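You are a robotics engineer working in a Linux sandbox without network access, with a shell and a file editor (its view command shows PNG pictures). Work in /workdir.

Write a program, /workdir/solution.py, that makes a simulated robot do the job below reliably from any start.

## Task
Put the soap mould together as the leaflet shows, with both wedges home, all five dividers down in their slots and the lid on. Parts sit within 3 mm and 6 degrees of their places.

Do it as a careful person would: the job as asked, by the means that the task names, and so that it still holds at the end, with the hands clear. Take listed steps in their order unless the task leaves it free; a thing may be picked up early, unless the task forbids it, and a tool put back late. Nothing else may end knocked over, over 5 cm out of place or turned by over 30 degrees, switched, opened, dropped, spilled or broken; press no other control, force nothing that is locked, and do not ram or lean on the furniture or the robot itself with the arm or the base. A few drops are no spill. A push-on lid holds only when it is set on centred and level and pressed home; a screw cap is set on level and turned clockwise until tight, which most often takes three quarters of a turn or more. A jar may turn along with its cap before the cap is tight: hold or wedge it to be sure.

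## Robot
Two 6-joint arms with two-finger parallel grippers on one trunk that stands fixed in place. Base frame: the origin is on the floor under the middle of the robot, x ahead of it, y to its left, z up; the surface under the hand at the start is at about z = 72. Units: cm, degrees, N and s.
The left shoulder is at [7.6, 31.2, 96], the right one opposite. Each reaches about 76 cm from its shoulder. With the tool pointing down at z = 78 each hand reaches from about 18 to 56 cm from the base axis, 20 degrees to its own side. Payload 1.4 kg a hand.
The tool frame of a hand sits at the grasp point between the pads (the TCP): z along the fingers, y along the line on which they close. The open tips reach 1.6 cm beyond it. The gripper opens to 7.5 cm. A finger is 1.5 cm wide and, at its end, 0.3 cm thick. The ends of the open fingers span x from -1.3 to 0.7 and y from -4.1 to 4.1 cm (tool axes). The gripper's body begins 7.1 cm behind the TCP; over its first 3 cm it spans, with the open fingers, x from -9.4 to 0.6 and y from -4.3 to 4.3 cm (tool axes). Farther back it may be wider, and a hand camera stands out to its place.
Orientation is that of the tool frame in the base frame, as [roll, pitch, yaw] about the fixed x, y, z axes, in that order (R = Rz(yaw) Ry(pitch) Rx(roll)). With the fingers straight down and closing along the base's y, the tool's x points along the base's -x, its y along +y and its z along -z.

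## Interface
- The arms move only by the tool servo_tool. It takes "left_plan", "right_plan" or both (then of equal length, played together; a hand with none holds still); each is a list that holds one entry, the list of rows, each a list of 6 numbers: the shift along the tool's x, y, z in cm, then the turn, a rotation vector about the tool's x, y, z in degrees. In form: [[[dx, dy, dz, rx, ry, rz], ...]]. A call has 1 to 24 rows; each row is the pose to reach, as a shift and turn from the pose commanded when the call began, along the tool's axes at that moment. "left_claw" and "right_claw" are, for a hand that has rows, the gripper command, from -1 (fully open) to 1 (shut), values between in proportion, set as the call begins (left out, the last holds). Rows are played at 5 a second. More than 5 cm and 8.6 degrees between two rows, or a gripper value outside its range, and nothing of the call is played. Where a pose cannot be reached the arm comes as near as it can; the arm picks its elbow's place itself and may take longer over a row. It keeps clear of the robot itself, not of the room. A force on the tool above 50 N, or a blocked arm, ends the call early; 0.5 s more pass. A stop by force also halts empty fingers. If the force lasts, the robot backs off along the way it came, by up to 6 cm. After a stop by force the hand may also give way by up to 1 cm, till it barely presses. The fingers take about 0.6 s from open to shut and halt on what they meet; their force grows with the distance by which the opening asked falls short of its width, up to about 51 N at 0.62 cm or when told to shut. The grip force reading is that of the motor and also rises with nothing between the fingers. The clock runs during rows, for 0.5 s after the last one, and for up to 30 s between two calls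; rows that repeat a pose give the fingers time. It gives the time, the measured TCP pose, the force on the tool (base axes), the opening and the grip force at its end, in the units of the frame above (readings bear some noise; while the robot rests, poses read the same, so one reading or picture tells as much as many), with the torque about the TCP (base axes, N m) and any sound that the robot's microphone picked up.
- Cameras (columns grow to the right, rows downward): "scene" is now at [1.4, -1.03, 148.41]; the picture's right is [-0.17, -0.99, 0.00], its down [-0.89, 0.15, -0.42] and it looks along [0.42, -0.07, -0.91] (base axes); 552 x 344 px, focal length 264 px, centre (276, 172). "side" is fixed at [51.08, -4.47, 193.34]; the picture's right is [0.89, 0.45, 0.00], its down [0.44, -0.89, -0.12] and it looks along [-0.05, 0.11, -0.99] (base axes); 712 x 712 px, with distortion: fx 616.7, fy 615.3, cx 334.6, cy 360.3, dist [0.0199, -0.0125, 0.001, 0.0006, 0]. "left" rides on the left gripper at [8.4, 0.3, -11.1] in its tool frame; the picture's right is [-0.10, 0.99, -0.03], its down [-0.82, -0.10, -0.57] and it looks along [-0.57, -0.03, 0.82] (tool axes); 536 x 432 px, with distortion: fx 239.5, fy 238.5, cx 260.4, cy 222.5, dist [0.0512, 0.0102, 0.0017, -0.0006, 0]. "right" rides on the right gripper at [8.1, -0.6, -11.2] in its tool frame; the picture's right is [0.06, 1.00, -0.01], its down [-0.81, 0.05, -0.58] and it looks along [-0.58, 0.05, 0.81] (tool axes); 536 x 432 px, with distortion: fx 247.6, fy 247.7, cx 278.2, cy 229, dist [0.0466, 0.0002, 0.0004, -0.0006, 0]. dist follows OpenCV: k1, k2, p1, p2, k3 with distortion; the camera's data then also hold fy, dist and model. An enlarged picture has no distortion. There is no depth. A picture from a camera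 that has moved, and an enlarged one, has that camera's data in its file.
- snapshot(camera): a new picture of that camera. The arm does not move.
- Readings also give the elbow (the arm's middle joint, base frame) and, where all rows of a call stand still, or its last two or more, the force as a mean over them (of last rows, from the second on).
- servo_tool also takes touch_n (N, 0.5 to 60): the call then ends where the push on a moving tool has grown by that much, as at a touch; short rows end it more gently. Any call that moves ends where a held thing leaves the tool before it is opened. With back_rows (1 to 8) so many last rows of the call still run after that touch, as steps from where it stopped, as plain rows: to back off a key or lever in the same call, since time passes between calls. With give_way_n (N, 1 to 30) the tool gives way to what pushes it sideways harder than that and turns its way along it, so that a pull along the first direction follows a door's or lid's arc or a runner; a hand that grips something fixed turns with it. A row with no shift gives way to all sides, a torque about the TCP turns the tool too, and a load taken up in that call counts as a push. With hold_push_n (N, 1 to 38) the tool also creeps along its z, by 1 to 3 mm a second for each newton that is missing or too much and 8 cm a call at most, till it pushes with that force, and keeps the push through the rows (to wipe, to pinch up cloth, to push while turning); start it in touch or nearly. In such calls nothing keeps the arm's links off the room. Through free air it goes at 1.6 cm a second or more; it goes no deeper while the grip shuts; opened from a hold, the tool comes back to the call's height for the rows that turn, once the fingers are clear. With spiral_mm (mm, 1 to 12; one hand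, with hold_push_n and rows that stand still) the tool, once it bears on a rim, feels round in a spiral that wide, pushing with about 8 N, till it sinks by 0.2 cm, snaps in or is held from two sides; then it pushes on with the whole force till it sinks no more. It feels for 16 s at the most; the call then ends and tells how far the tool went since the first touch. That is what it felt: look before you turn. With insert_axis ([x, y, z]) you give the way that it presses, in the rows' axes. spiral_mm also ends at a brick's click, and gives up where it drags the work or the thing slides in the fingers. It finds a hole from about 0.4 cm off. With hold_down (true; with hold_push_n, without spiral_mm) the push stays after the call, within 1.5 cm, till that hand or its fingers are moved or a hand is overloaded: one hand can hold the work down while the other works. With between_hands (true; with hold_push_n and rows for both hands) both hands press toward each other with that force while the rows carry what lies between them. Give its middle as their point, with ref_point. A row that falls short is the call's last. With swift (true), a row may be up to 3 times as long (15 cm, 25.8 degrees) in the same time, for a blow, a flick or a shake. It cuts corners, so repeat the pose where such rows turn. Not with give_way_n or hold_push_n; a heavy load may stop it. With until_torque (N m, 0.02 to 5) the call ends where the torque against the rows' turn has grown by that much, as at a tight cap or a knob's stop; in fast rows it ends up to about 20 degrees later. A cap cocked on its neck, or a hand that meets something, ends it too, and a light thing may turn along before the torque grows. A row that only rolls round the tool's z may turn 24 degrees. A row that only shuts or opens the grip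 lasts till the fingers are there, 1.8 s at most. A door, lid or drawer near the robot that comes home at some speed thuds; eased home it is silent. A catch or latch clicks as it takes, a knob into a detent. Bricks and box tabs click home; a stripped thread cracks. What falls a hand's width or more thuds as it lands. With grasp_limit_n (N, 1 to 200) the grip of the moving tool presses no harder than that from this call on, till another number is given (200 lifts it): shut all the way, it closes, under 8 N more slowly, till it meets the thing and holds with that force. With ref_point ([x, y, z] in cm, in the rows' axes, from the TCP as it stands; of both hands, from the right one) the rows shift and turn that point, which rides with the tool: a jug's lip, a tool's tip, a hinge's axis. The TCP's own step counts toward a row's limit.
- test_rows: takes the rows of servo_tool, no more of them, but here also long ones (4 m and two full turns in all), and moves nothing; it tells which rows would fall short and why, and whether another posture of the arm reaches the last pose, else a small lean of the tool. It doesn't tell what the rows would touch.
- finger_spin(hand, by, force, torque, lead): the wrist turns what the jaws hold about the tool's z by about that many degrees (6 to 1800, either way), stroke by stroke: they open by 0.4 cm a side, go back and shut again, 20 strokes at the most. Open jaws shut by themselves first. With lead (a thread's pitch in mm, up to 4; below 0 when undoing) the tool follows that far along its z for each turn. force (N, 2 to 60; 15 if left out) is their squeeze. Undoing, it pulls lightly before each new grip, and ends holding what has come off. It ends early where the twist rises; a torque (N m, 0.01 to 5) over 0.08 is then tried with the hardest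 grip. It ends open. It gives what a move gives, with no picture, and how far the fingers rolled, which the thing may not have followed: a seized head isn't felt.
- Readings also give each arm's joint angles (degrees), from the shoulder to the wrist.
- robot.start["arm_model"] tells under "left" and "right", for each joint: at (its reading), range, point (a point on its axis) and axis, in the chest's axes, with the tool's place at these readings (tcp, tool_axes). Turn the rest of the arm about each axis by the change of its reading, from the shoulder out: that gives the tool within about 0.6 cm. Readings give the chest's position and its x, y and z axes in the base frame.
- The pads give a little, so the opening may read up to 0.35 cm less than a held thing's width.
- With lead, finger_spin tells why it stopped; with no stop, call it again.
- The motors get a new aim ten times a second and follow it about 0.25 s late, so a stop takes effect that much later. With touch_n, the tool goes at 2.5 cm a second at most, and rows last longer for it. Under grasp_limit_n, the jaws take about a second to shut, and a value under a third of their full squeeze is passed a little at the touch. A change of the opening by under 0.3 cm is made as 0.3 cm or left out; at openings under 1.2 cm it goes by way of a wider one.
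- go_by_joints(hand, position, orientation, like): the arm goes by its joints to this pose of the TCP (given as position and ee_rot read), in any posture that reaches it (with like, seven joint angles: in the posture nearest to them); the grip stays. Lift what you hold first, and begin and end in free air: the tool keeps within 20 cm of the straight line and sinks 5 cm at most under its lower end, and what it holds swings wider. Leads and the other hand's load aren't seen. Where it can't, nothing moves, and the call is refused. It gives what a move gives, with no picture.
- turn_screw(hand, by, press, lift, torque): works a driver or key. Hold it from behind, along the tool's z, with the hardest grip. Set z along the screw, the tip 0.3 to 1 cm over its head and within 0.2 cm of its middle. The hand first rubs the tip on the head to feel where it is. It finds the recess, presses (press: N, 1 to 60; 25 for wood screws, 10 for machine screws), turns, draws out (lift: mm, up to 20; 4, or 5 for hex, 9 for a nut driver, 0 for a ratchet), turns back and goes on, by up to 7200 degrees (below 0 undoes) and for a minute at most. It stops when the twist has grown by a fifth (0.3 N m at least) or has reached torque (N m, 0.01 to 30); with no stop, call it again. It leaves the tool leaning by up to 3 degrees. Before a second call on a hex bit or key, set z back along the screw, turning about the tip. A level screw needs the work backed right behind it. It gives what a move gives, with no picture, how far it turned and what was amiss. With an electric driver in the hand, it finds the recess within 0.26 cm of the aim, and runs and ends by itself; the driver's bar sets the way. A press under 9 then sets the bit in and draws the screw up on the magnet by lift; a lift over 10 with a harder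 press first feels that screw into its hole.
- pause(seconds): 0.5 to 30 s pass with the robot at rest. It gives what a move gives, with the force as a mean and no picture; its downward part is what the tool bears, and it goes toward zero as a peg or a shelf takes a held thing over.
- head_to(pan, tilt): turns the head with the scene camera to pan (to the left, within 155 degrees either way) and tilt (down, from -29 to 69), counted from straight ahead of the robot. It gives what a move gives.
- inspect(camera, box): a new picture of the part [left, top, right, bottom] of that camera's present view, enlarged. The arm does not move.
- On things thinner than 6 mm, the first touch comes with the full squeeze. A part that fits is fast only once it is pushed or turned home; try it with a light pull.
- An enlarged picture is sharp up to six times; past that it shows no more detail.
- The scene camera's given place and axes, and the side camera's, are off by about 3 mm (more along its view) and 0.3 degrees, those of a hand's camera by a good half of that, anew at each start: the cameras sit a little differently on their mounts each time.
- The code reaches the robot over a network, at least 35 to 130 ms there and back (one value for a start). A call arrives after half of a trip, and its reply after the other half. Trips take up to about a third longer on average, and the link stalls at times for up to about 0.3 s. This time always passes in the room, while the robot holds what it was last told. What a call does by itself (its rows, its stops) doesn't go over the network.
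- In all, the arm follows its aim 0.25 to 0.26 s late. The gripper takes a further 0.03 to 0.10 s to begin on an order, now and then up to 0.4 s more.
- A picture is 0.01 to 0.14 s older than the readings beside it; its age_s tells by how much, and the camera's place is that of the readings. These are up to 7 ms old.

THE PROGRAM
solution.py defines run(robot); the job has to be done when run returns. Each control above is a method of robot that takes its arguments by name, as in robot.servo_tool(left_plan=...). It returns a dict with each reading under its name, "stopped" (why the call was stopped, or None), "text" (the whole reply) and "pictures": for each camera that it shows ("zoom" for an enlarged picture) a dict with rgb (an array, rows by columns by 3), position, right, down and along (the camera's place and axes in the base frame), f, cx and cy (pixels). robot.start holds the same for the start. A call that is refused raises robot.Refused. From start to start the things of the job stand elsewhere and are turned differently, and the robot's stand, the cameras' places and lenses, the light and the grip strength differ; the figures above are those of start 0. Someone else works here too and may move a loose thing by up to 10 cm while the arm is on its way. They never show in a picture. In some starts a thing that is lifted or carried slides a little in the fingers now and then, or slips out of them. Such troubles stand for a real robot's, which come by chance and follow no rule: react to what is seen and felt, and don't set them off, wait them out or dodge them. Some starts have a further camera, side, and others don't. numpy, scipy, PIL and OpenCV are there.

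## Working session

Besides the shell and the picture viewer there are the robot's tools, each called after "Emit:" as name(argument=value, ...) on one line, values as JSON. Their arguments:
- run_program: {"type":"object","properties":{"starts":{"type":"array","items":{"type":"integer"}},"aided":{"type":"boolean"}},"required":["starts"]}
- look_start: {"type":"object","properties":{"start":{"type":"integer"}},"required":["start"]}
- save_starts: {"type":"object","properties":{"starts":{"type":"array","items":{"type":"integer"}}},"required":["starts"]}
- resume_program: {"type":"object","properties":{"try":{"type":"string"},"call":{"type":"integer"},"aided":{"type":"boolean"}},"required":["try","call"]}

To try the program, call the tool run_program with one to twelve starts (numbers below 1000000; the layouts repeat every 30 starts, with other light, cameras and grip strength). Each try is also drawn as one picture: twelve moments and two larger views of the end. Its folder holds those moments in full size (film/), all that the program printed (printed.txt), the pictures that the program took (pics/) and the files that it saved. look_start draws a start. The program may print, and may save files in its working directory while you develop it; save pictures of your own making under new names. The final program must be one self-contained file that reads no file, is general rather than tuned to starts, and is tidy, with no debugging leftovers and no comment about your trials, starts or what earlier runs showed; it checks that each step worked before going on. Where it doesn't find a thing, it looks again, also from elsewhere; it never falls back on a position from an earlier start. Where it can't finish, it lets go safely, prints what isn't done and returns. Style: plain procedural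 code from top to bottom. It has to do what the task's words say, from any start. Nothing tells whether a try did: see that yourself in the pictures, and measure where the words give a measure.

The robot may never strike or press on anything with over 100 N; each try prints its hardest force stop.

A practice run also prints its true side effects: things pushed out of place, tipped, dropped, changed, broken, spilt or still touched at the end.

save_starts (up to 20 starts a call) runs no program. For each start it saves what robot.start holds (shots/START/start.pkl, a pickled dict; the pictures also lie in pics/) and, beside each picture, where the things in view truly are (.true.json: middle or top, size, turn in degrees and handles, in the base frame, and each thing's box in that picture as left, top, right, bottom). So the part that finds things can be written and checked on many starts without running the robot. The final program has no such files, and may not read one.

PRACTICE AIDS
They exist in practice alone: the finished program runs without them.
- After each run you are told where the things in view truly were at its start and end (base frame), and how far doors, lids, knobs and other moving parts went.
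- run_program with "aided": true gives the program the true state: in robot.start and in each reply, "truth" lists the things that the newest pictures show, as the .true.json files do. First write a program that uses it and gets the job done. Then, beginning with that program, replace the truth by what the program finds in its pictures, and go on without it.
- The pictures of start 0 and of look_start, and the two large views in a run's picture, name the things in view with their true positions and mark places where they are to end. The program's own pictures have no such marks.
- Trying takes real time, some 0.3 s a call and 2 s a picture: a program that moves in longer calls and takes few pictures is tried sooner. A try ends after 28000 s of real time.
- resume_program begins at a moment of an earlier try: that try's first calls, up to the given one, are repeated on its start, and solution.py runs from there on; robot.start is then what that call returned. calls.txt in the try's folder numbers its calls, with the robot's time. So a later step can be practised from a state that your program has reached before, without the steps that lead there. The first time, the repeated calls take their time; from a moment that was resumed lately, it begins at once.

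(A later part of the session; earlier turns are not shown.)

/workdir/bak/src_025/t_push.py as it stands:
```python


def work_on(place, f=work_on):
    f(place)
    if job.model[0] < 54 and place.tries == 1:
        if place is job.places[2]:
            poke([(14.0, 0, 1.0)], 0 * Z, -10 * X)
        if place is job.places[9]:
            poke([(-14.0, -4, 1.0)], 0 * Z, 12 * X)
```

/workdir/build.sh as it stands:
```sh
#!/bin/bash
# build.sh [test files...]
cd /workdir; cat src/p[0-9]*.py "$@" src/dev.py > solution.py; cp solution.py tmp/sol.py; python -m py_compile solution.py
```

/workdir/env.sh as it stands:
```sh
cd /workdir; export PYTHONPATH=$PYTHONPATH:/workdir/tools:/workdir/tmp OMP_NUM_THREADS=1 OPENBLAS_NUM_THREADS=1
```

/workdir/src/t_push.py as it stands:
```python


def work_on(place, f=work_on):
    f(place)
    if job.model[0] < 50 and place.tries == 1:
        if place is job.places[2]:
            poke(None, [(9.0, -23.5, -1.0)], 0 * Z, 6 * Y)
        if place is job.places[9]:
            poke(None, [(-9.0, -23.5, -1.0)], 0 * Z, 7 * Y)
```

```bash
. /workdir/env.sh; cat src/p1_geometry.py src/p2_shapes.py src/p7_motion.py src/p8_survey.py
```

```text
"""Put the soap mould together: sides, end boards, wedges, dividers, lid.

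Lengths are in cm, angles in degrees, poses are 4 x 4 matrices. Unless said otherwise they
are in the mould frame: its origin is on the work board under the middle of the mould's
base, x runs along the mould to the robot's right, y away from the robot and z up.

The arms are soft and their readings are off, so every picture is first located on the
edges of the work board. That calibrates the arms, and it lets each part be measured
against its place before it is lowered and checked after it is let go.
"""
import itertools
from types import SimpleNamespace as Record

import cv2
import numpy as np
from numpy.linalg import inv, norm
from scipy import ndimage
from scipy.spatial import ConvexHull, KDTree
from scipy.spatial.transform import Rotation

X, Y, Z = np.eye(3)
job = Record()


# ---------------------------------------------------------------- poses

def pose(shift=(0, 0, 0), turn=(0, 0, 0)):
    """A pose, or a stack of poses, from shifts and rotation vectors."""
    shift, turn = np.array(np.broadcast_arrays(shift, turn), float)
    result = np.zeros(shift.shape[:-1] + (4, 4))
    axes = Rotation.from_rotvec(turn.reshape(-1, 3), degrees=True).as_matrix()
    result[..., :3, :3] = axes.reshape(shift.shape + (3,))
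    result[..., :3, 3] = shift
    result[..., 3, 3] = 1
    return result


def turned(axis, angle):
    return pose(turn=np.multiply.outer(angle, axis))


def twist(step, centre):
    """The motion that turns by step[3:6] about centre and shifts by step[:3]."""
    step = np.asarray(step, float)
    return pose(centre + step[..., :3], step[..., 3:6]) @ pose(-np.asarray(centre))


def difference(a, b):
    """The shift and the turn that lead from pose b to pose a."""
    axes = a[..., :3, :3] @ np.swapaxes(b[..., :3, :3], -1, -2)
    turn = Rotation.from_matrix(axes.reshape(-1, 3, 3)).as_rotvec(degrees=True)
    return np.concatenate([a[..., :3, 3] - b[..., :3, 3], turn.reshape(axes.shape[:-1])], -1)


def moved(frame, points):
    return points @ np.swapaxes(frame[..., :3, :3], -1, -2) + frame[..., None, :3, 3]


def unit(vectors):
    return vectors / np.maximum(norm(vectors, axis=-1, keepdims=True), 1e-9)


def grid(*ranges):
    return np.array(list(itertools.product(*ranges)), float)


# ---------------------------------------------------------------- shapes, as unions of convex pieces

def span(half, middle=0.0):
    return middle - half, middle + half


def loft(*sections):
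    """A convex piece through level rectangles, each given as (x range, y range, z)."""
    return np.vstack([grid(x, y, [z]) for x, y, z in sections])


def mirrored(pieces, axis):
    return pieces + [piece * (1 - 2 * axis) for piece in pieces]


def plate(x, y, half_height, x_tip, y_tip, chamfer):
    return loft((x_tip, y_tip, -half_height), (x, y, chamfer - half_height),
                (x, y, half_height - chamfer), (x_tip, y_tip, half_height))


SLAB_TOP, FLOOR_TOP, POST_TOP, SKIRT = 1.44, 2.586, 4.46, 0.55
END_RACKS = [(-32.88, -11.6, 0), (-27.55, -11.6, 0)]
DIVIDER_RACKS = [(17.386 + 4.063 * i, -13.05, 0) for i in range(5)]
WEDGE_HOLDERS = [(-20.79, -11.125, 0), (-15.48, -11.125, 0)]


def board_pieces():
    """The work board with the mould's base, the racks and the label."""
    low, high = (SLAB_TOP, FLOOR_TOP), (SLAB_TOP, POST_TOP)
    pieces = [grid(span(39.55), (-21.2, 9.605), (-1.15, 0)), grid(span(7.27), (-20.45, -18.28), (-0.2, 0.03)),
              grid(span(11.6), span(8.19), (0, SLAB_TOP)), grid(span(10.72), (-3.814, 3.842), low),
              grid(span(10.72), (5.276, 7.527), low), grid(span(4.374), (-6.358, -5.255), low)]
    pieces += mirrored([grid((10.72, 11.6), (-6.358, 6.372), low), grid((8.208, 10.72), (-6.358, -5.255), low),
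                        grid((4.575, 8.012), (5.276, 7.527), (FLOOR_TOP, POST_TOP)),
                        grid((4.374, 8.208), (-8.0, -6.253), high), grid((4.374, 5.05), (-6.253, -5.255), high),
                        grid((7.526, 8.208), (-6.253, -5.255), high)], X)
    pieces += mirrored(mirrored([grid((11.75, 12.46), (6.6, 9.074), (0, 0.616)),
                                 grid((10.0, 11.75), (8.35, 9.074), (0, 0.616))], X), Y)
    side_rack = mirrored([grid(span(1.143), (0.846, 1.589), (0, 1.455))], Y)
    end_rack = mirrored([grid((0.629, 1.249), span(2.88), (0, 2.0))], X)
    divider_rack = mirrored([grid((0.183, 0.804), span(2.874), (0, 2.066))], X)
    holder = mirrored([grid((1.263, 1.823), span(0.583), (0, 2.97))], X) + [
        grid(span(1.823), (-2.305, -0.583), (0, 2.97)), grid(span(1.823), (0.583, 1.154), (0, 2.97))]
    for rack, places in ((side_rack, grid(span(7.249, -26.595), (4.349, -1.452), [0])), (end_rack, END_RACKS),
                         (divider_rack, DIVIDER_RACKS), (holder, WEDGE_HOLDERS)):
        pieces += [piece + place for place in places for piece in rack]
    return pieces


def side_pieces():
    """The slots face +y."""
    lands = [plate(x, (0.204, 0.672), 3.083, (x[0], min(x[1], 10.55)), (0.204, 0.57), 0.7)
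             for x in ((0.207, 2.587), (3.0, 5.381), (5.795, 8.221), (9.473, 10.63))]
    return [plate(span(10.63), (-0.672, 0.204), 3.083, span(10.55), (-0.59, 0.204), 0.7)] + mirrored(lands, X)


def wedge_pieces():
    """The tongue points down and the head overhangs toward -y."""
    x, tongue = span(1.14), (0.344, 1.28)
    return [grid(x, span(1.28), (0.833, 2.26)),
            loft((x, tongue, 0.833), (x, tongue, -0.17), (span(1.02), (0.7, 1.156), -2.26))]


def lid_pieces():
    """A plate with a skirt that goes round the walls, and a knob."""
    angles = np.arange(16) * np.pi / 8
    knob = [np.array([(radius * np.cos(a), radius * np.sin(a), z) for a in angles for radius, z in rings])
            for rings in (((1.15, 1.365), (1.15, 3.15)), ((1.38, 3.15), (1.3, 3.9)))]
    skirt = mirrored([grid((10.85, 11.315), span(5.865), (0, SKIRT))], X) + mirrored([grid(span(10.85), (5.42, 5.865), (0, SKIRT))], Y)
    return [grid(span(11.315), span(5.865), (SKIRT, 1.365))] + skirt + knob


def finger_pieces():
    """In the tool frame, with the pad at y = 0."""
    sections = [((-0.6, 0.6), (0, 0.3), 1.6), ((-2.9, 0.6), (0, 0.85), -0.9), ((-5.2, 0.6), (0, 1.9), -3.3),
                ((-9.4, 0.6), (0, 2.5), -5.0), ((-9.4, 0.6), (0, 2.5), -6.8)]
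    return [loft(a, b) for a, b in zip(sections, sections[1:])]


def palm_pieces():
    """Slides, motor, camera bracket and camera, in the tool frame."""
    return [grid((-9.4, 0.7), span(4.7), (-8.5, -6)), grid((-8.5, -1.3), span(3.2), (-20, -8.5)),
            grid((-1.3, 7), span(1.5), (-13, -11.6)), grid((7, 10.4), span(2.2), (-13.6, -10.2))]


def inside(planes, points, margin=0.0):
    depth = np.tensordot(points, planes[..., :3], (-1, -1)) + planes[..., 3]
    return (depth.max(-1) < margin).any(-1)


def solid(pieces, step):
    """Bounding planes, points on the edges (rim) and points on the faces (skin) of a union."""
    rng = np.random.default_rng(0)
    planes, rim, skin = [], [], []
    for corners in pieces:
        hull = ConvexHull(corners)
        faces = np.unique(hull.equations.round(6) + 0.0, axis=0)
        planes.append(faces)
        on_face = np.abs(corners @ faces[:, :3].T + faces[:, 3]) < 1e-3
        for a, b in itertools.combinations(range(len(faces)), 2):
            ends = corners[on_face[:, a] & on_face[:, b]]
            if len(ends) == 2:
                run = ends[1] - ends[0]
                count = max(1, round(norm(run) / step))
                rim += [(ends[0] + run * (i + 0.5) / count, run, faces[a, :3], faces[b, :3]) for i in range(count)]
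        for triangle, face in zip(corners[hull.simplices], hull.equations):
            area = norm(np.cross(*(triangle[1:] - triangle[0]))) / 2
            count = int(area / (2 * step) ** 2 + rng.random())
            skin += [(point, face[:3]) for point in rng.dirichlet([1, 1, 1], count) @ triangle]
    planes = np.array([np.resize(faces, (max(map(len, planes)), 4)) for faces in planes])
    rim, skin = np.array(rim), np.array(skin)
    # An edge of a piece is an edge of the union if none or two of the three sectors beside it are filled.
    points, _, a, b = rim.transpose(1, 0, 2)
    cosine = (a * b).sum(1, keepdims=True)
    sectors = (a - unit(b - cosine * a), b - unit(a - cosine * b), a + b)
    rim = rng.permutation(rim[sum(inside(planes, points + 0.01 * s) for s in sectors) % 2 == 0])
    skin = rng.permutation(skin[~inside(planes, skin[:, 0] + 0.01 * skin[:, 1])])
    return Record(pieces=pieces, planes=planes, rim=rim[:, 0], runs=rim[:, 1], flanks=rim[:, 2:],
                  skin=skin[:, 0], facing=skin[:, 1])


def stretch(shape, scale):
    shape.pieces = [piece * scale for piece in shape.pieces]
    shape.planes = shape.planes / np.append(scale, 1)
    shape.rim, shape.skin = shape.rim * scale, shape.skin * scale


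def make_shapes():
    job.shapes = {
        "board": solid(board_pieces(), 0.5),
        "side": solid(side_pieces(), 0.35),
        "end board": solid([plate(span(4.29), span(0.576), 2.52, span(4.1), span(0.49), 0.33)], 0.3),
        "divider": solid([plate(span(4.3), span(0.14), 2.52, span(4.13), span(0.09), 0.4)], 0.3),
        "wedge": solid(wedge_pieces(), 0.2),
        "lid": solid(lid_pieces(), 0.6),
    }
    job.scale = np.ones(3)
    job.fingers = [solid([piece * [1, side, 1] for piece in finger_pieces()], 0.5) for side in (-1, 1)]
    job.palm = solid(palm_pieces(), 1.5)
    job.links = [solid([grid(span(4), span(4), (-3, length + 3))], 4) for length in (UPPER_ARM, FOREARM, WRIST)]


def hand_bodies(tool, opening):
    """A body is a shape with its pose."""
    fingers = [(shape, tool @ pose(side * opening / 2 * Y)) for shape, side in zip(job.fingers, (-1, 1))]
    return fingers + [(job.palm, tool)]


def body(part):
    return job.shapes[part.kind], part.pose


def scenery(*left_out):
    """The board and all known parts but the given ones."""
    parts = [part for part in job.parts if not any(part is other for other in left_out)]
    return [(job.shapes["board"], np.eye(4))] + [body(part) for part in parts]


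# ---------------------------------------------------------------- room to move in

CELL = 0.2
MAP_CORNER, MAP_SIZE = np.array([-52.0, -34.0]), np.array([520, 300])
TALL_THINGS = 30


def cells(points):
    index = np.clip(((points[..., :2] - MAP_CORNER) / CELL + 0.5).astype(int), 0, MAP_SIZE - 1)
    return index[..., 0], index[..., 1]


def height_map(bodies):
    """Top heights over the table. The leaflet and other tall things stand beside and behind the board."""
    x, y = MAP_CORNER[:, None, None] + CELL * np.indices(MAP_SIZE)
    beyond = ((np.abs(x) > 45 * job.scale[0]) & (y > -32)) | (y > 22) | ((y > 13) & (x < -15))
    heights = np.where(beyond, TALL_THINGS, -1.1)
    for shape, frame in bodies:
        for corners, planes in zip(shape.pieces, shape.planes @ inv(frame)):
            i, j = cells(moved(frame, corners))
            window = np.s_[i.min():i.max() + 1, j.min():j.max() + 1]
            rise = np.where(np.abs(planes[:, 2]) < 1e-4, 1e-4, planes[:, 2])
            slack = CELL / 2 * norm(planes[:, :2], axis=1) - planes[:, 3]
            z = (slack - x[window][..., None] * planes[:, 0] - y[window][..., None] * planes[:, 1]) / rise
            top, bottom = z[..., rise > 0].min(-1), z[..., rise < 0].max(-1)
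            heights[window] = np.maximum(heights[window], np.where(top >= bottom, top, -9))
    return heights


def headroom(heights, points):
    return (points[..., 2] - heights[cells(points)]).min(-1)


def hand_points(opening):
    return np.vstack([moved(frame, np.vstack([shape.rim, shape.skin, *shape.pieces]))
                      for shape, frame in hand_bodies(np.eye(4), opening)])


def strain(joints):
    """A cost that grows toward the joints' limits and is endless at them."""
    margin = np.minimum(joints - JOINT_LOW, JOINT_HIGH - joints)
    return np.where(margin.min(-1) > 3, 4 * np.exp(-np.abs(margin) / [4, 4, 6, 4, 8, 4]).sum(-1), np.inf)


def near_body(arm, tools):
    """How far the hand stays from the robot's own deck and shoulder."""
    centres = np.array([(8.4, 0, -11.5), (-5, 4, -7.5), (-5, -4, -7.5), (-4.4, 0, -16.6), (0, 0, -2)])
    x, y, z = np.moveaxis(moved(mould_frame(job.model) @ tools, centres), -1, 0)
    deck = np.hypot(np.maximum(x - 13, 0), np.maximum(z - 83.5, 0))
    shoulder = norm([x - arm.shoulder[0], y - arm.shoulder[1], np.maximum(z - 99.5, 0)], axis=0) - 1.6
    return (np.minimum(deck, shoulder) - [6.8, 10.5, 10.5, 9.8, 5.5]).min(-1)


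def effort(arm, tools):
    """The strain, and costs for coming near the robot's body or where the other hand waits."""
    x, y, _ = np.moveaxis((mould_frame(job.model) @ tools)[..., :3, 3], -1, 0)
    across, gap = -arm.side * y, near_body(arm, tools)
    crowding = np.maximum(across, 0) / 4 + np.maximum(3 - gap, 0)
    return strain(joints_for(arm, tools)) + np.where((across < np.maximum(15, x - 30)) & (gap > 0), crowding, np.inf)


# ---------------------------------------------------------------- moving

OPEN = 7.5


def read_pose(reply, name):
    turn = Rotation.from_euler("xyz", reply[name + "_ee_rot"], degrees=True).as_rotvec(degrees=True)
    return pose(reply[name + "_position"], turn)


def take_readings(reply):
    """Tells whether the hands still have what they held."""
    kept = True
    for arm in job.arms.values():
        arm.joints = inverse(arm, read_pose(reply, arm.name))
        arm.opening = reply[arm.name + "_opening"]
        arm.force = reply[arm.name + "_wrist_force"] @ mould_frame(job.model)[:3, :3]
        if arm.held:
            arm.held.pose = tool_now(arm) @ arm.hold
            if arm.opening < 0.1:
                arm.held, kept = None, False
    return kept


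def other_arm(arm):
    return job.arms["left" if arm.name == "right" else "right"]


def play(arm, path, opening=None, **options):
    """Send the arm through a path of joint readings; tells whether it ran to the end.

    arm.sag is how far the command has to lead the readings.
    """
    path = np.vstack([arm.command, np.clip(np.array(path) + arm.sag, STRETCHED, JOINT_HIGH)])
    tools = forward(arm, path)
    steps = difference(tools[1:], tools[:-1])
    lengths = norm(steps[:, :3], axis=1) / 4.2, norm(steps[:, 3:], axis=1) / 7.8, np.abs(np.diff(path, axis=0)).max(1) / 12
    splits = 1 + np.max(lengths, 0).astype(int)
    path = np.vstack([np.linspace(a, b, n + 1)[1:] for a, b, n in zip(path, path[1:], splits)])
    if opening is not None:
        options[arm.name + "_claw"] = float(np.clip(1 - 2 * opening / OPEN, -1, 1))
    for chunk in np.array_split(path, 1 + (len(path) - 1) // 22):
        rows = difference(inv(forward(arm, arm.command)) @ forward(arm, chunk), np.eye(4))
        reply = job.robot.servo_tool(**{arm.name + "_plan": [rows.tolist()]}, **options)
        kept, arm.command = take_readings(reply), chunk[-1]
        if reply["stopped"] or "out of reach" in reply["text"]:
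            arm.command, arm.in_step, kept = arm.joints + (0 if reply["stopped"] else arm.sag), False, False
        if not kept:
            arm.aim = tool_now(arm)
            return False
    return True


def get_in_step(arm):
    """After a stop the commanded pose is known only roughly; in free air it can be set anew."""
    tool = forward(arm, arm.command)
    angles = Rotation.from_matrix(tool[:3, :3]).as_euler("xyz", degrees=True)
    try:
        take_readings(job.robot.go_by_joints(hand=arm.name, position=tool[:3, 3].tolist(), orientation=angles.tolist()))
    except job.robot.Refused:
        return
    arm.in_step = True


def paced(arm, corners, speed):
    """Rows along a polyline of joint readings, easing in and out; speed is in cm a row."""
    fine = np.vstack([np.linspace(a, b, 20) for a, b in zip(corners, corners[1:])])
    tools = forward(arm, fine)
    steps = difference(tools[1:], tools[:-1])
    rows = np.cumsum([0, *np.maximum(norm(steps[:, :3], axis=1) / speed, norm(steps[:, 3:], axis=1) / 7.5)])
    count = int(rows[-1]) + 3
    pace = np.minimum(np.minimum(np.arange(1, count + 1), np.arange(count, 0, -1)), 3)
    marks = np.append(np.cumsum(pace) / pace.sum(), 1) * rows[-1]
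    return np.column_stack([np.interp(marks, rows, joint) for joint in fine.T])


def load_points(arm, opening):
    """Points on the hand and on what it holds, in the tool frame."""
    load = [moved(arm.hold, job.shapes[arm.held.kind].rim[:150])] if arm.held else []
    return np.vstack([hand_points(opening)[::3]] + load)


def route(arm, goal, opening):
    """The corners, as joint readings, of a short path to goal that stays above everything; None if all would hit something."""
    ends, other, count = np.array([arm.command - arm.sag, joints_for(arm, goal)]), other_arm(arm), 60
    points, heights = load_points(arm, opening), height_map(scenery(arm.held, other.held))
    wide, tight = ndimage.maximum_filter(heights, 17), ndimage.maximum_filter(heights * (heights < TALL_THINGS), 5)
    other_hand = KDTree(moved(tool_now(other), load_points(other, other.opening)))
    mean = np.clip([[0.8, 0.2], [0.2, 0.8]] @ ends, JOINT_LOW, JOINT_HIGH)
    scatter = np.abs(ends[1] - ends[0]) * 0.15 + [3, 8, 8, 5, 3, 0]
    share = np.linspace(0, 1, 10, endpoint=False)[:, None]
    for width in 3 * [1, 0.7, 0.5, 0.3]:
        vias = mean + width * scatter * job.rng.normal(size=(count, 2, 6))
        vias[:9] = joints_for(arm, raised(tool_at(arm, mean), width * grid((0, 4, 10), (0, 4, 10))[..., None]))
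        vias[9:12] = joints_for(arm, raised(tool_at(arm, ends), width * np.reshape((4, 8, 14), (3, 1, 1))))
        corners = np.insert(np.clip(vias, JOINT_LOW + 4, JOINT_HIGH - 4), (0, 2), ends, 1)
        paths = (corners[:, :-1, None] * (1 - share) + corners[:, 1:, None] * share).reshape(count, -1, 6)
        tools = tool_at(arm, np.concatenate([paths, corners[:, -1:]], 1))
        swept = moved(tools, points)
        apart = other_hand.query(swept[:, :, ::9], distance_upper_bound=9)[0].min(-1)
        gap = np.min([headroom(wide, swept), 2 + near_body(arm, tools), apart - 6], 0)
        clear = headroom(tight, swept) > 0.2
        risk = 1 + 2 * np.clip(3 - gap, 0, 7) ** 2 + 400 * ~clear
        steps = norm(np.diff(swept[:, :, ::20], axis=1), axis=-1).max(-1)
        best = np.argmin((steps * np.maximum(risk[:, 1:], risk[:, :-1])).sum(1))
        mean = corners[best, 1:3]
        if width < 0.4 and clear[best, clear[best].argmax():].all():
            return corners[best]
    return None


def travel(arm, goal, opening=None):
    """Bring the tool to goal through the air; tells whether it got there."""
    if not arm.in_step:
        get_in_step(arm)
    corners = route(arm, goal, opening or arm.opening)
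    if corners is None:
        return False
    arm.trim, arm.aim = np.eye(4), goal
    return play(arm, paced(arm, corners, 4 if arm.held is None else 3), opening)


def line(start, end, speed):
    """Tool poses along a straight line, without the first."""
    step = difference(end, start)
    count = 1 + int(max(norm(step[:3]) / speed, norm(step[3:]) / (4 * speed)))
    return twist(np.arange(1, count + 1)[:, None] / count * step, start[:3, 3]) @ start


def glide(arm, *goals, speed=1.0, opening=None, **options):
    """Move the tool along straight lines through the goals, as far as they are in reach; tells whether it got there."""
    tools = np.concatenate([line(a, b, speed) for a, b in zip((arm.aim, *goals), (*goals, goals[-1]))])
    path, short = joints_for(arm, inv(arm.trim) @ tools), difference(within_reach(arm, tools), tools)
    reach = np.cumprod((norm(short[:, :3], axis=1) < 1.2) & (norm(short[:, 3:], axis=1) < 3)).sum()
    if reach == 0:
        return False
    arm.aim = tools[reach - 1]
    return play(arm, path[:reach], opening, **options) and reach == len(path)


def raised(frame, height):
    return pose(height * Z) @ frame


# ---------------------------------------------------------------- getting to know the workplace

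def start_job(robot):
    job.robot, job.rng = robot, np.random.default_rng(0)
    job.model, job.fixes, job.parts, job.arms, job.colours = np.zeros(len(MODEL_SPREAD)), [], [], {}, {}
    job.head, job.head_trim = given_pose(robot.start["pictures"]["scene"]), np.eye(4)
    make_shapes()
    for name, side, first in (("left", 1, 11), ("right", -1, 29)):
        mount = inv(read_pose(robot.start, name)) @ given_pose(robot.start["pictures"][name])
        job.arms[name] = Record(name=name, side=side, shoulder=np.array([6.0, 30 * side, 96]), terms=slice(first, first + 18),
                                given_mount=mount, mount=mount, trim=np.eye(4), sag=np.zeros(6), held=None, in_step=True, setbacks=[])
    take_readings(robot.start)
    height = 11 + min(robot.start[name + "_position"][2] for name in job.arms)
    for arm in job.arms.values():
        arm.command = arm.joints
        above = forward(arm, arm.joints) @ turned(Y, -20)
        above[2, 3] = height
        aside = pose((28, 50 * arm.side, height)) @ turned(Z, 42 * arm.side) @ turned(Y, 150)
        play(arm, paced(arm, [arm.joints, inverse(arm, above), inverse(arm, aside)], 4), OPEN)


def aimed_tools(arm, eyes, target, pitch, roll):
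    """Tool poses with the camera at the eyes and the target pitch degrees above the picture's middle."""
    along = unit(target - eyes)
    axis = np.cross(Z, along)
    cameras = pose(eyes, unit(axis) * np.degrees(np.arccos(along[..., 2:]))) @ turned(Z, roll) @ turned(X, -pitch)
    return cameras @ inv(arm.mount)


def park_joints(arm):
    """High up at the robot's side, where the hand doesn't hide the board and its camera sees the mould."""
    eyes = moved(inv(mould_frame(job.model)), job.rng.uniform((12, 34, 0), (40, 62, 0), (6000, 3)) * [1, arm.side, 1])
    eyes[:, 2] = job.rng.uniform(34, 48, len(eyes))
    tools = aimed_tools(arm, eyes, 3 * Z, 24, job.rng.uniform(0, 360, len(eyes)))
    joints = joints_for(arm, tools)
    points = moved(tools, hand_points(OPEN)[::12])
    head = camera_now("scene")[:3, 3]
    shadow = head + (points - head) * head[2] / (head[2] - points[..., 2:])
    hides = np.minimum(42 - np.abs(shadow[..., 0]), shadow[..., 1] + 22).max(1)
    low = TALL_THINGS + 2 - points[..., 2].min(1)
    inward = 30 - (arm.side * moved(mould_frame(job.model), points)[..., 1]).min(1)
    cost = effort(arm, tools) + np.abs(joints[:, 5]) / 100 + norm(eyes, axis=1) / 20 + np.maximum([hides / 3, 2 * low, inward], 0).sum(0)
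    return joints[np.argmin(cost)]


def park(arm):
    if np.abs(arm.park - arm.joints).max() > 6:
        travel(arm, tool_at(arm, arm.park))


def park_both():
    for arm in job.arms.values():
        park(arm)


def viewpoint(arm, target, direction, distance, clearance):
    """A tool pose that shows target from about that direction."""
    count = 3000
    directions = unit(unit(np.array(direction, float)) + 0.3 * job.rng.normal(size=(count, 3)))
    eyes = target + directions * distance * job.rng.uniform(1, 1.25, (count, 1))
    tools = aimed_tools(arm, eyes, target, 21, job.rng.uniform(0, 360, count))
    joints = joints_for(arm, tools)
    points = moved(tools, hand_points(OPEN)[::5])
    gap = headroom(ndimage.maximum_filter(height_map(scenery()), 31), points)
    gap = np.minimum(gap - 3, points[..., 2].min(1) - clearance)
    cost = effort(arm, tools) + 5 * norm(directions - unit(np.array(direction, float)), axis=1) + 3 * np.maximum(-gap, 0)
    return tools[np.argmin(cost + np.abs(joints - arm.joints).max(1) / 100)]


def spot_board():
    """Look for the dark base on the pale board in a picture from the head; tells whether it was found."""
    base = grid(np.linspace(-10, 10, 7), np.linspace(-6.5, 6.5, 5), [2.5])
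    pale = np.vstack([grid(np.linspace(-12, 12, 7), (-11, -15, -19), [0]), grid((-14, 14.5), np.linspace(-8, 8, 5), [0]),
                      grid(np.linspace(-10, 10, 5), [12], [0])])
    pattern = np.append(-np.ones(len(base)), np.ones(len(pale)))
    trials = grid(np.arange(30, 80, 1.5), np.arange(-42, 42, 1.5), np.arange(62, 88, 6), np.arange(-130, -49, 5))
    before = job.model.copy()
    job.model[:4], job.head_trim = 0, np.eye(4)
    view = photograph("scene")
    light = cv2.GaussianBlur(view.image[..., 1], (0, 0), 1.2)
    match = []
    for chunk in np.array_split(trials, 30):
        values = lookup(light, project(view, moved(mould_frame(chunk), np.vstack([base, pale]))))
        match.extend(values @ (pattern - pattern.mean()) / (values.std(1) + 0.15))
    match = np.array(match)
    for _ in range(3):
        job.model[:4] = best = trials[match.argmax()]
        match[norm(trials[:, :2] - best[:2], axis=1) < 8] = -np.inf
        close = photograph("scene", -5 * Y, 26)
        if close is None:
            continue
        for _ in range(3):
            close.pose = camera_now("scene")
            move_mould_frame(align([close], scenery(), [], 0 * Z, np.array([1.2, 2, 3]), np.array([0.3, 0.3, 2.5]), 0.03).motion)
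        close.pose = camera_now("scene")
        if locate(close, 0 * Z, 0.4, 0.3) and (close.share > 0.6 or not job.fixes):
            job.model = before if job.fixes else job.model
            learn_from(close, 0 * Z)
            return True
    job.model = before
    return False


def find_board():
    for pan, tilt in ((0, 58), (25, 58), (-25, 58), (0, 45)):
        take_readings(job.robot.head_to(pan=pan, tilt=tilt))
        if spot_board():
            return True
    return False


def survey():
    """Calibrate both arms and the shapes' scale on views from several sides; gives those views."""
    views = []
    for arm in job.arms.values():
        s = -arm.side
        wishes = (((0, -2, 2), (0.3 * s, -0.6, 1)), ((0, -2, 2), (0.8 * s, -0.3, 1)), ((4 * s, -9, 1), (-0.4 * s, -0.5, 1)),
                  ((21 * s, -9, 2), (-0.5 * s, -0.2, 1)), ((23 * s, 0, 2), (0, -0.5, 1)), ((23 * s, -10, 2), (0.25 * s, -0.3, 1)))
        error = 3.0
        for target, direction in np.array(wishes, float):
            travel(arm, viewpoint(arm, target, direction, 28, 13))
            view = photograph(arm.name, target, 17)
            if view is None:
                continue
            views.append(view)
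            if locate(view, target, 0.7 * error, error) and view.share > 0.52:
                learn_from(view, target)
                error = 1.0
                fit = align([view], scenery(), [], target, 0.5, 0.5, 0.04 if abs(target[0]) < 10 and len(views) < 3 else 1e-6)
                rescale(views, fit.taller)
        arm.park = park_joints(arm)
        park(arm)
    of_mould = [view for view in views if abs(view.target[0]) < 10 and view.share > 0.52]
    rescale(views, np.median([0] + [align([v], scenery(), [], v.target, 0.5, 0.5, 0.02).taller for v in of_mould]))
    views += [photograph("scene", np.array([x, -4.0, 2]), 16) for x in (0, -24, 24)]
    views += [photograph(name, -4 * Y, 20) for name in job.arms]
    return [view for view in views if view is not None]


def forget(part):
    job.parts = [other for other in job.parts if other is not part]


def missing(kind):
    return COUNTS[kind] - sum(part.kind == kind for part in job.parts)


def find_parts(views):
    """Parts that are found help to locate the views, and better views to find the parts."""
    for _ in range(2):
        for view in views:
            view.pose = camera_at(view.camera, view.reading, job.model)
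        located = [view for view in views if locate(view, view.target, 0.7, 0.7) and view.share > 0.5]
        job.fixes = []
        for view in located:
            learn_from(view, view.target)
        rescale(views, 0)
        job.head_trim = np.eye(4)
        for part in job.parts:
            fit = refit(part, located, 0.15, 1.5)
            part.pose, part.quality = fit.pose, fit.quality
            if fit.quality < 0.65:
                forget(part)
        for kind, (x, y, radius) in STORES.items():
            for _ in range(missing(kind)):
                hunt(kind, located, job.scale * (x, y, 2), radius)
```

```bash
. /workdir/env.sh; grep -n "poke" src/dev.py; ./build.sh src/t_push.py && echo built; ls; ls runs 2>/dev/null | tail -8
```

```text
62:_wrap('poke',lambda q,p,*s:dbg('PUSH',p[0],s[-1]))
built
__pycache__
bak
build.sh
env.sh
final.sh
old
pics
runs
shots
solution.py
src
start0
tmp
tools
025_start139
025_start140
026_start100
026_start156
026_start161
026_start165
026_start166
026_start87
```

Emit:
run_program(starts=[156,87,100,166,161,186], aided=true)

```text
start 156: the program ran to its end; ended at 432 s after 284 calls; force stops 0; side effects: mould board tipped; loaf base on the floor; loaf side1 on the floor; loaf end0 on the floor; loaf end1 on the floor; loaf divider1 on the floor; picture: runs/027_start156/film.png
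truly, at the start (base frame, cm): slotted side middle [68.4, 6.0, 80.9], turned 76.0 degrees; slotted side middle [62.9, 7.4, 80.9], turned 76.0 degrees; end board middle [54.8, 15.6, 80.3], turned 76.0 degrees; end board middle [52.7, 7.9, 80.3], turned 62.0 degrees; divider middle [41.5, -29.0, 80.3], turned 78.0 degrees; divider middle [41.7, -34.0, 80.3], turned 67.0 degrees; divider middle [42.1, -38.1, 80.3], turned 63.0 degrees; divider middle [38.1, -40.8, 80.3], turned 89.0 degrees; divider middle [36.2, -48.5, 80.3], turned 84.0 degrees; wedge middle [49.2, -5.8, 78.3], turned -108.0 degrees; wedge middle [55.4, -2.5, 78.8], turned -142.0 degrees; mould lid middle [53.6, -49.1, 79.7], turned -139.0 degrees; mould board middle [52.7, -16.7, 78.6], turned -104.0 degrees; mould base middle [58.1, -18.0, 80.0], turned -104.0 degrees
truly, at the end (base frame, cm): slotted side middle [20.8, -24.1, 7.2], turned 105.0 degrees; slotted side middle [28.4, -25.8, 5.3], turned -104.0 degrees; end board middle [10.2, 45.1, 1.0], turned 62.0 degrees; end board middle [54.5, 30.1, 1.0], turned 87.0 degrees; divider middle [0.7, -18.8, 4.7], turned -7.0 degrees; divider middle [-1.1, -21.4, 0.6], turned 99.0 degrees; divider middle [11.1, -24.7, 2.8], turned 115.0 degrees; divider middle [6.7, -18.6, 4.9], turned 163.0 degrees; divider middle [-2.3, -27.0, 0.8], turned -100.0 degrees; wedge middle [10.9, 0.0, 15.1], turned -82.0 degrees; wedge middle [33.2, 73.5, 1.6], turned -133.0 degrees; mould lid middle [-48.5, -38.0, 2.5], turned -76.0 degrees; toothpaste tube middle [21.9, -63.7, 84.0], turned -156.0 degrees
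Not done, not in place: side, end board, end board, wedge, wedge, divider, divider, divider, divider, divider, lid

start 87: the program ran to its end; ended at 1106 s after 799 calls; force stops 0; side effects: none; picture: runs/027_start87/film.png
truly, at the start (base frame, cm): slotted side middle [67.8, 23.7, 79.2], turned 90.0 degrees; slotted side middle [62.2, 23.7, 79.2], turned 90.0 degrees; end board middle [52.5, 29.8, 78.6], turned 90.0 degrees; end board middle [52.4, 24.7, 78.6], turned 90.0 degrees; divider middle [49.5, -16.1, 78.6], turned 76.0 degrees; divider middle [51.6, -21.3, 78.6], turned 89.0 degrees; divider middle [51.2, -25.1, 78.6], turned 89.0 degrees; divider middle [51.9, -28.1, 78.6], turned 88.0 degrees; divider middle [50.7, -34.3, 78.6], turned 90.0 degrees; wedge middle [56.5, 19.3, 77.2], turned 136.0 degrees; wedge middle [51.8, 1.3, 77.2], turned -84.0 degrees; mould lid middle [69.3, -31.4, 78.1], turned 167.0 degrees; toothpaste tube middle [50.2, -55.4, 82.4], turned -72.0 degrees; shampoo flask middle [63.7, -56.0, 80.6], turned -116.0 degrees
truly, at the end (base frame, cm): slotted side middle [57.3, -1.2, 80.7], turned 93.0 degrees; slotted side middle [66.0, -0.8, 80.7], turned -87.0 degrees; end board middle [62.0, -9.5, 81.3], turned -88.0 degrees; end board middle [61.3, 7.5, 81.3], turned 92.0 degrees; divider middle [61.4, 4.4, 81.3], turned 92.0 degrees; divider middle [61.7, -1.0, 81.3], turned 92.0 degrees; divider middle [61.8, -3.7, 81.3], turned 92.0 degrees; divider middle [61.6, 1.7, 81.3], turned 92.0 degrees; divider middle [61.9, -6.4, 81.3], turned 92.0 degrees; wedge middle [55.6, -7.3, 79.9], turned -88.0 degrees; wedge middle [55.0, 4.7, 79.9], turned -87.0 degrees; mould lid middle [61.8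, -0.9, 85.2], turned -87.0 degrees; toothpaste tube middle [50.2, -55.4, 82.4], turned -72.0 degrees

start 100: the program ran to its end; ended at 851 s after 706 calls; force stops 0; side effects: none; picture: runs/027_start100/film.png
truly, at the start (base frame, cm): slotted side middle [46.7, 27.4, 76.3], turned 100.0 degrees; slotted side middle [41.1, 26.4, 76.3], turned 100.0 degrees; end board middle [30.2, 30.8, 75.7], turned 100.0 degrees; end board middle [31.1, 25.6, 75.7], turned 100.0 degrees; divider middle [36.4, -15.5, 75.7], turned 99.0 degrees; divider middle [37.9, -21.9, 75.7], turned 100.0 degrees; divider middle [37.5, -24.8, 75.7], turned 99.0 degrees; divider middle [37.4, -28.3, 75.7], turned 97.0 degrees; divider middle [39.9, -33.7, 75.7], turned 100.0 degrees; wedge middle [38.3, 15.2, 74.2], turned -147.0 degrees; wedge middle [37.0, 22.2, 74.2], turned -64.0 degrees; mould lid middle [53.2, -30.3, 75.1], turned 91.0 degrees; mould board middle [41.3, 0.0, 74.1], turned -80.0 degrees; mould base middle [46.9, 1.0, 75.4], turned -80.0 degrees; roll-on deodorant middle [41.9, 53.1, 77.3], turned -131.0 degrees; mould leaflet middle [63.9, 45.4, 85.2], turned -80.0 degrees
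truly, at the end (base frame, cm): slotted side middle [51.4, 1.7, 77.8], turned -80.0 degrees; slotted side middle [42.6, 0.2, 77.8], turned 100.0 degrees; end board middle [48.5, -7.6, 78.4], turned -81.0 degrees; end board middle [45.6, 9.5, 78.4], turned 99.0 degrees; divider middle [46.1, 6.4, 78.4], turned 99.0 degrees; divider middle [47.5, -1.7, 78.4], turned 99.0 degrees; divider middle [48.0, -4.4, 78.4], turned 99.0 degrees; divider middle [46.6, 3.7, 78.4], turned 99.0 degrees; divider middle [47.0, 1.0, 78.4], turned 99.0 degrees; wedge middle [39.6, 5.9, 77.0], turned -80.0 degrees; wedge middle [41.6, -6.2, 77.0], turned -80.0 degrees; mould lid middle [47.1, 1.0, 82.3], turned 100.0 degrees; roll-on deodorant middle [41.9, 53.1, 77.3], turned -131.0 degrees; mould leaflet middle [63.9, 45.4, 85.2], turned -80.0 degrees

start 166: the program ran to its end; ended at 818 s after 641 calls; force stops 0; side effects: none; picture: runs/027_start166/film.png
truly, at the start (base frame, cm): slotted side middle [54.0, 24.0, 74.8], turned 86.0 degrees; slotted side middle [48.4, 24.4, 74.8], turned 86.0 degrees; end board middle [39.0, 31.2, 74.3], turned 86.0 degrees; end board middle [38.6, 26.1, 74.3], turned 86.0 degrees; divider middle [34.0, -15.9, 74.3], turned 96.0 degrees; divider middle [33.6, -21.4, 74.3], turned 86.0 degrees; divider middle [33.3, -25.3, 74.3], turned 86.0 degrees; divider middle [33.0, -29.2, 74.3], turned 86.0 degrees; divider middle [31.8, -34.4, 74.3], turned 87.0 degrees; wedge middle [42.0, 21.4, 72.8], turned -44.0 degrees; wedge middle [36.9, 9.3, 72.8], turned -153.0 degrees; mould lid middle [51.9, -30.3, 73.7], turned -166.0 degrees; mould board middle [42.2, -1.1, 72.6], turned -94.0 degrees; mould base middle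 [47.9, -1.5, 74.0], turned -94.0 degrees
truly, at the end (base frame, cm): slotted side middle [45.3, -1.3, 76.3], turned 84.0 degrees; slotted side middle [54.1, -2.2, 76.3], turned -96.0 degrees; end board middle [50.6, 6.8, 76.9], turned 84.0 degrees; end board middle [48.8, -10.3, 76.9], turned 84.0 degrees; divider middle [50.3, 3.7, 76.9], turned 84.0 degrees; divider middle [50.0, 1.0, 76.9], turned 84.0 degrees; divider middle [49.7, -1.7, 76.9], turned 84.0 degrees; divider middle [49.5, -4.4, 76.9], turned 84.0 degrees; divider middle [49.2, -7.1, 76.9], turned 84.0 degrees; wedge middle [42.7, -7.1, 75.5], turned -96.0 degrees; wedge middle [43.9, 5.0, 75.5], turned -96.0 degrees; mould lid middle [49.8, -1.8, 80.7], turned -96.0 degrees

start 161: the program ran to its end; ended at 1036 s after 783 calls; force stops 0; side effects: none; picture: runs/027_start161/film.png
truly, at the start (base frame, cm): slotted side middle [65.5, 12.5, 78.9], turned 86.0 degrees; slotted side middle [59.9, 12.9, 78.9], turned 86.0 degrees; end board middle [50.5, 19.7, 78.4], turned 86.0 degrees; end board middle [50.1, 14.5, 78.4], turned 86.0 degrees; divider middle [46.4, -27.2, 78.4], turned 74.0 degrees; divider middle [45.1, -34.3, 78.4], turned 92.0 degrees; divider middle [45.2, -36.6, 78.4], turned 86.0 degrees; divider middle [46.8, -39.4, 78.4], turned 85.0 degrees; divider middle [45.1, -42.7, 78.4], turned 82.0 degrees; wedge middle [55.0, 9.1, 77.0], turned 168.0 degrees; wedge middle [47.7, -10.6, 77.0], turned -24.0 degrees; mould lid middle [67.0, -46.5, 77.5], turned 81.0 degrees; conditioner bottle middle [58.2, 38.8, 83.8], turned 10.0 degrees; shampoo flask middle [51.8, -67.5, 79.9], turned 167.0 degrees
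truly, at the end (base frame, cm): slotted side middle [55.3, -12.5, 80.5], turned 86.0 degrees; slotted side middle [64.1, -13.1, 80.5], turned -94.0 degrees; end board middle [60.3, -4.2, 81.0], turned 85.0 degrees; end board middle [59.1, -21.3, 81.0], turned -95.0 degrees; divider middle [59.9, -10.1, 81.0], turned 85.0 degrees; divider middle [59.3, -18.2, 81.0], turned 85.0 degrees; divider middle [59.7, -12.8, 81.0], turned 85.0 degrees; divider middle [59.5, -15.5, 81.0], turned 85.0 degrees; divider middle [60.1, -7.4, 81.0], turned 85.0 degrees; wedge middle [52.9, -18.5, 79.6], turned -94.0 degrees; wedge middle [53.7, -6.3, 79.6], turned -94.0 degrees; mould lid middle [59.8, -12.9, 84.8], turned 86.0 degrees; conditioner bottle middle [58.2, 38.8, 83.8], turned 10.0 degrees

start 186: the program ran to its end; ended at 703 s after 427 calls; force stops 0; side effects: none; picture: runs/027_start186/film.png
truly, at the start (base frame, cm): slotted side middle [68.4, 6.0, 80.9], turned 76.0 degrees; slotted side middle [62.9, 7.4, 80.9], turned 76.0 degrees; end board middle [54.8, 15.6, 80.3], turned 76.0 degrees; end board middle [52.7, 7.9, 80.3], turned 62.0 degrees; divider middle [41.5, -29.0, 80.3], turned 78.0 degrees; divider middle [41.7, -34.0, 80.3], turned 67.0 degrees; divider middle [42.1, -38.1, 80.3], turned 63.0 degrees; divider middle [38.1, -40.8, 80.3], turned 89.0 degrees; divider middle [36.2, -48.5, 80.3], turned 84.0 degrees; wedge middle [49.0, -5.7, 78.3], turned -110.0 degrees; wedge middle [55.4, -2.5, 78.8], turned -142.0 degrees; mould lid middle [53.6, -49.1, 79.7], turned -139.0 degrees; mould board middle [52.7, -16.7, 78.6], turned -104.0 degrees; mould base middle [58.1, -18.0, 80.0], turned -104.0 degrees
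truly, at the end (base frame, cm): slotted side middle [69.2, 6.9, 80.9], turned 76.0 degrees; slotted side middle [62.5, -19.1, 82.4], turned -104.0 degrees; end board middle [54.9, 15.6, 80.3], turned 76.0 degrees; end board middle [52.8, 7.9, 80.3], turned 62.0 degrees; divider middle [41.5, -29.0, 80.3], turned 78.0 degrees; divider middle [41.8, -34.0, 80.3], turned 67.0 degrees; divider middle [42.1, -38.1, 80.3], turned 63.0 degrees; divider middle [38.1, -40.8, 80.3], turned 89.0 degrees; divider middle [36.2, -48.5, 80.3], turned 84.0 degrees; wedge middle [49.1, -5.8, 78.3], turned -110.0 degrees; wedge middle [55.4, -2.5, 78.8], turned -144.0 degrees; mould lid middle [53.6, -49.1, 79.7], turned -139.0 degrees; toothpaste tube middle [21.9, -63.7, 84.0], turned -156.0 degrees
truly, parts that move: brown carton back bottom flap turns from 90 (shut) to 0 (open) degrees: 0 at the start, 0 to 0 on the way, 0 at the end
Not done, not in place: side, end board, end board, wedge, wedge, divider, divider, divider, divider, divider, lid
```

```bash
. /workdir/env.sh; cat tools/lg.sh; grep -v "locate\|hunt\|track" runs/027_start156/dbg.txt | cut -c1-220 | head -90
```

```text
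#!/bin/bash
# lg.sh run_start from to
grep -v '  locate' /workdir/runs/${1/_/_start}/dbg.txt | awk -v a=$2 -v b=$3 '{n=substr($1,2)+0; if(n>=a&&n<=b) print}' | sed -E 's/ t[0-9]+ c[0-9]+ w[0-9]+//; s/ +/ /g; s/TEXT.*\(row/TEXT (row/; s/(left|right) joints allow.*//; s/\b0\./\./g' | cut -c1-190
[40 p19 t68 c62 w207] PICK side right [-25.72  -1.43   3.21] w 1.3 slack 1.4 cost 28.26 lean 12.0 0 to [ -3.   -17.     3.19]
[48 p23 t109 c63 w236]  line_up True 4 [ 0.08 -0.08  0.08 -0.02  0.15 -0.12]
[63 p27 t127 c64 w265]  picked True 1.26
[63 p27 t127 c66 w267] HANDOVER right [-19.22 -18.29  11.74] 1.3
[75 p30 t153 c67 w304]  handed [('left', True, 1.26), ('right', False, 2.76)]
[75 p30 t153 c68 w305]  INSERT left 0 [ -3.   -17.     3.19]
[84 p35 t163 c69 w321]  line_up True 5 [-0.13  0.01  0.01  0.15  0.03 -0.1 ]
[87 p36 t166 c69 w325]  line_up True 1 [-0.05  0.11  0.4   0.15 -0.11 -0.06]
[88 p36 t167 c69 w327]  sink True 1 0.5 [0.7, -0.7, 2.9]
[88 p36 t167 c69 w327]  insert True 1.26 hold [-0.32  0.07 -0.1   0.24 -0.38 -0.02]
[94 p39 t176 c71 w337] PICK side right [ -2.92 -16.83   3.25] w 1.3 slack 1.4 cost 4.83 lean 0.0 -12.0 to [0.   4.42 4.77]
[101 p43 t184 c72 w346]  line_up True 4 [-0.15  0.01 -0.02 -0.13 -0.29  0.16]
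[110 p46 t193 c72 w360]  picked True 1.26
[110 p46 t193 c72 w360]  INSERT right -12.0 [0.   4.42 4.77]
[120 p52 t206 c74 w381]  line_up True 6 [-0.05  0.07  0.01  0.35  0.41  0.1 ]
[125 p55 t209 c74 w388]  line_up True 3 [-0.04  0.01  0.24 -0.58  0.3  -0.05]
[129 p55 t223 c74 w417]  sink True 4 0.84 [-1.1, 0.2, 4.5]
[129 p55 t223 c74 w417]  insert True 1.26 hold [-0.1   0.03 -0.3   0.13 -0.19  0.2 ]
[138 p59 t236 c76 w433] FILLED side [0.08 0.04 0.22]
[138 p59 t236 c76 w433]  state s8/4
[138 p59 t236 c76 w434] PICK side right [-25.71   4.21   3.19] w 1.3 slack 0.94 cost 33.28 lean 36.0 0.0 to [ 0.   -4.39  4.77]
[152 p66 t253 c78 w450]  line_up True 7 [-0.13 -0.07 -0.22 -0.   -0.02  0.03]
[159 p66 t267 c78 w470] STOPPED servo_tool stopped in row 4 (right hand): the held thing left the tool; the commanded pose is now the measured one
[163 p68 t269 c79 w477]  picked True 1.38
[163 p68 t269 c79 w477]  INSERT right 0.0 [ 0.   -4.39  4.77]
[169 p71 t277 c82 w499]  line_up False 3 [-1.42  6.85  4.82 16.82  3.09  0.97]
[169 p71 t277 c82 w499]  insert False 1.26 hold [ 0.  0.  0.  0. -0.  0.]
[176 p77 t282 c91 w537] SPOT True [  49.05  -17.3    77.68 -105.92]
[176 p77 t282 c91 w537]  INSERT right 0.0 [ 0.   -4.39  4.77]
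[176 p77 t282 c91 w538]  route right side gap 0.81 0.81 0 2.4 zone 0.81 0
[181 p80 t295 c97 w564]  line_up False 3 [ 0.3   0.64  1.16  0.93 -0.31 -0.55]
[181 p80 t295 c97 w564]  insert False 1.26 hold [ 0.  0.  0.  0. -0.  0.]
[189 p86 t304 c106 w605] SPOT True [  40.77  -15.56   77.68 -108.07]
[189 p86 t304 c106 w606]  INSERT right 0.0 [ 0.   -4.39  4.77]
[194 p89 t318 c112 w633]  line_up False 3 [-1.16  3.87  1.36 10.88  1.52  2.58]
[194 p89 t318 c112 w633]  insert False 1.26 hold [-0. -0.  0. -0.  0.  0.]
[195 p89 t325 c113 w644] TEXT 0.0, 0.0], [0.0, 1.0, 0.0], [0.0, 0.0, 1.0]] head pan, tilt: [0.0, 58.0] heard: thud, thud, thud, thud
[196 p89 t326 c113 w647] TEXT 0.0, 0.0], [0.0, 1.0, 0.0], [0.0, 0.0, 1.0]] head pan, tilt: [0.0, 58.0] heard: thud, thud, thud, thud
[204 p97 t326 c123 w678] SPOT False [  40.77  -15.56   77.68 -108.07]
[204 p97 t326 c123 w678] ASIDE
[207 p97 t344 c123 w691] TEXT 0.0, 0.0], [0.0, 1.0, 0.0], [0.0, 0.0, 1.0]] head pan, tilt: [0.0, 58.0] heard: thud, thud
[208 p97 t345 c123 w695]  forget side [  2.64 -21.17   3.11]
[208 p97 t345 c123 w695] SEARCH side [  2.64 -21.17   3.11]
[214 p102 t349 c129 w716] SPOT False [  40.77  -15.56   77.68 -108.07]
[214 p102 t349 c129 w716]  missing ['side']
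[214 p102 t349 c129 w716] SEARCH side [-26.6   1.4   5. ]
[219 p107 t349 c134 w731] SPOT False [  40.77  -15.56   77.68 -108.07]
[219 p107 t349 c134 w731]  missing ['side']
[219 p107 t349 c134 w731] SEARCH side [-26.6   1.4   5. ]
[224 p112 t349 c139 w745] SPOT False [  40.77  -15.56   77.68 -108.07]
[224 p112 t349 c139 w745]  missing ['side']
[224 p112 t349 c139 w745] SEARCH side [-26.6   1.4   5. ]
[229 p117 t349 c144 w761] SPOT False [  40.77  -15.56   77.68 -108.07]
[229 p117 t349 c144 w761]  missing ['side']
[229 p117 t349 c144 w761] SEARCH side [-26.6   1.4   5. ]
[234 p122 t349 c149 w776] SPOT False [  40.77  -15.56   77.68 -108.07]
[234 p122 t349 c149 w776]  missing ['side']
[234 p122 t349 c149 w776] SEARCH side [-26.6   1.4   5. ]
[239 p127 t349 c154 w790] SPOT False [  40.77  -15.56   77.68 -108.07]
[239 p127 t349 c154 w790]  missing ['side']
[239 p127 t349 c154 w790] SEARCH side [-26.6   1.4   5. ]
[244 p132 t349 c160 w806] SPOT False [  40.77  -15.56   77.68 -108.07]
[244 p132 t349 c160 w806]  missing ['side']
[244 p132 t349 c160 w806] SEARCH side [-26.6   1.4   5. ]
[249 p137 t349 c165 w820] SPOT False [  40.77  -15.56   77.68 -108.07]
[249 p137 t349 c165 w820]  missing ['side']
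[249 p137 t349 c165 w820] SEARCH side [-26.6   1.4   5. ]
[254 p142 t349 c170 w834] SPOT False [  40.77  -15.56   77.68 -108.07]
[254 p142 t349 c170 w834]  missing ['side']
[254 p142 t349 c170 w834] SEARCH side [-26.6   1.4   5. ]
[259 p147 t349 c175 w851] SPOT False [  40.77  -15.56   77.68 -108.07]
[259 p147 t349 c175 w851]  missing ['side']
[259 p147 t349 c175 w851] SEARCH side [-26.6   1.4   5. ]
[264 p152 t349 c180 w865] SPOT False [  40.77  -15.56   77.68 -108.07]
[264 p152 t349 c180 w865]  missing ['side']
[264 p152 t349 c180 w865] SEARCH side [-26.6   1.4   5. ]
[269 p157 t349 c185 w879] SPOT False [  40.77  -15.56   77.68 -108.07]
[269 p157 t349 c185 w879]  missing ['side']
[269 p157 t349 c185 w879] SEARCH side [-26.6   1.4   5. ]
[274 p162 t349 c190 w894] SPOT False [  40.77  -15.56   77.68 -108.07]
[274 p162 t349 c190 w894]  missing ['side']
[274 p162 t349 c190 w894] SEARCH side [-26.6   1.4   5. ]
[279 p167 t349 c195 w908] SPOT False [  40.77  -15.56   77.68 -108.07]
[279 p167 t349 c195 w908]  missing ['side']
[279 p167 t349 c195 w908] SEARCH side [-26.6   1.4   5. ]
[284 p172 t349 c200 w924] SPOT False [  40.77  -15.56   77.68 -108.07]
[284 p172 t349 c200 w924]  missing ['side']
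[284 p172 t349 c200 w924] end 349 MB
```

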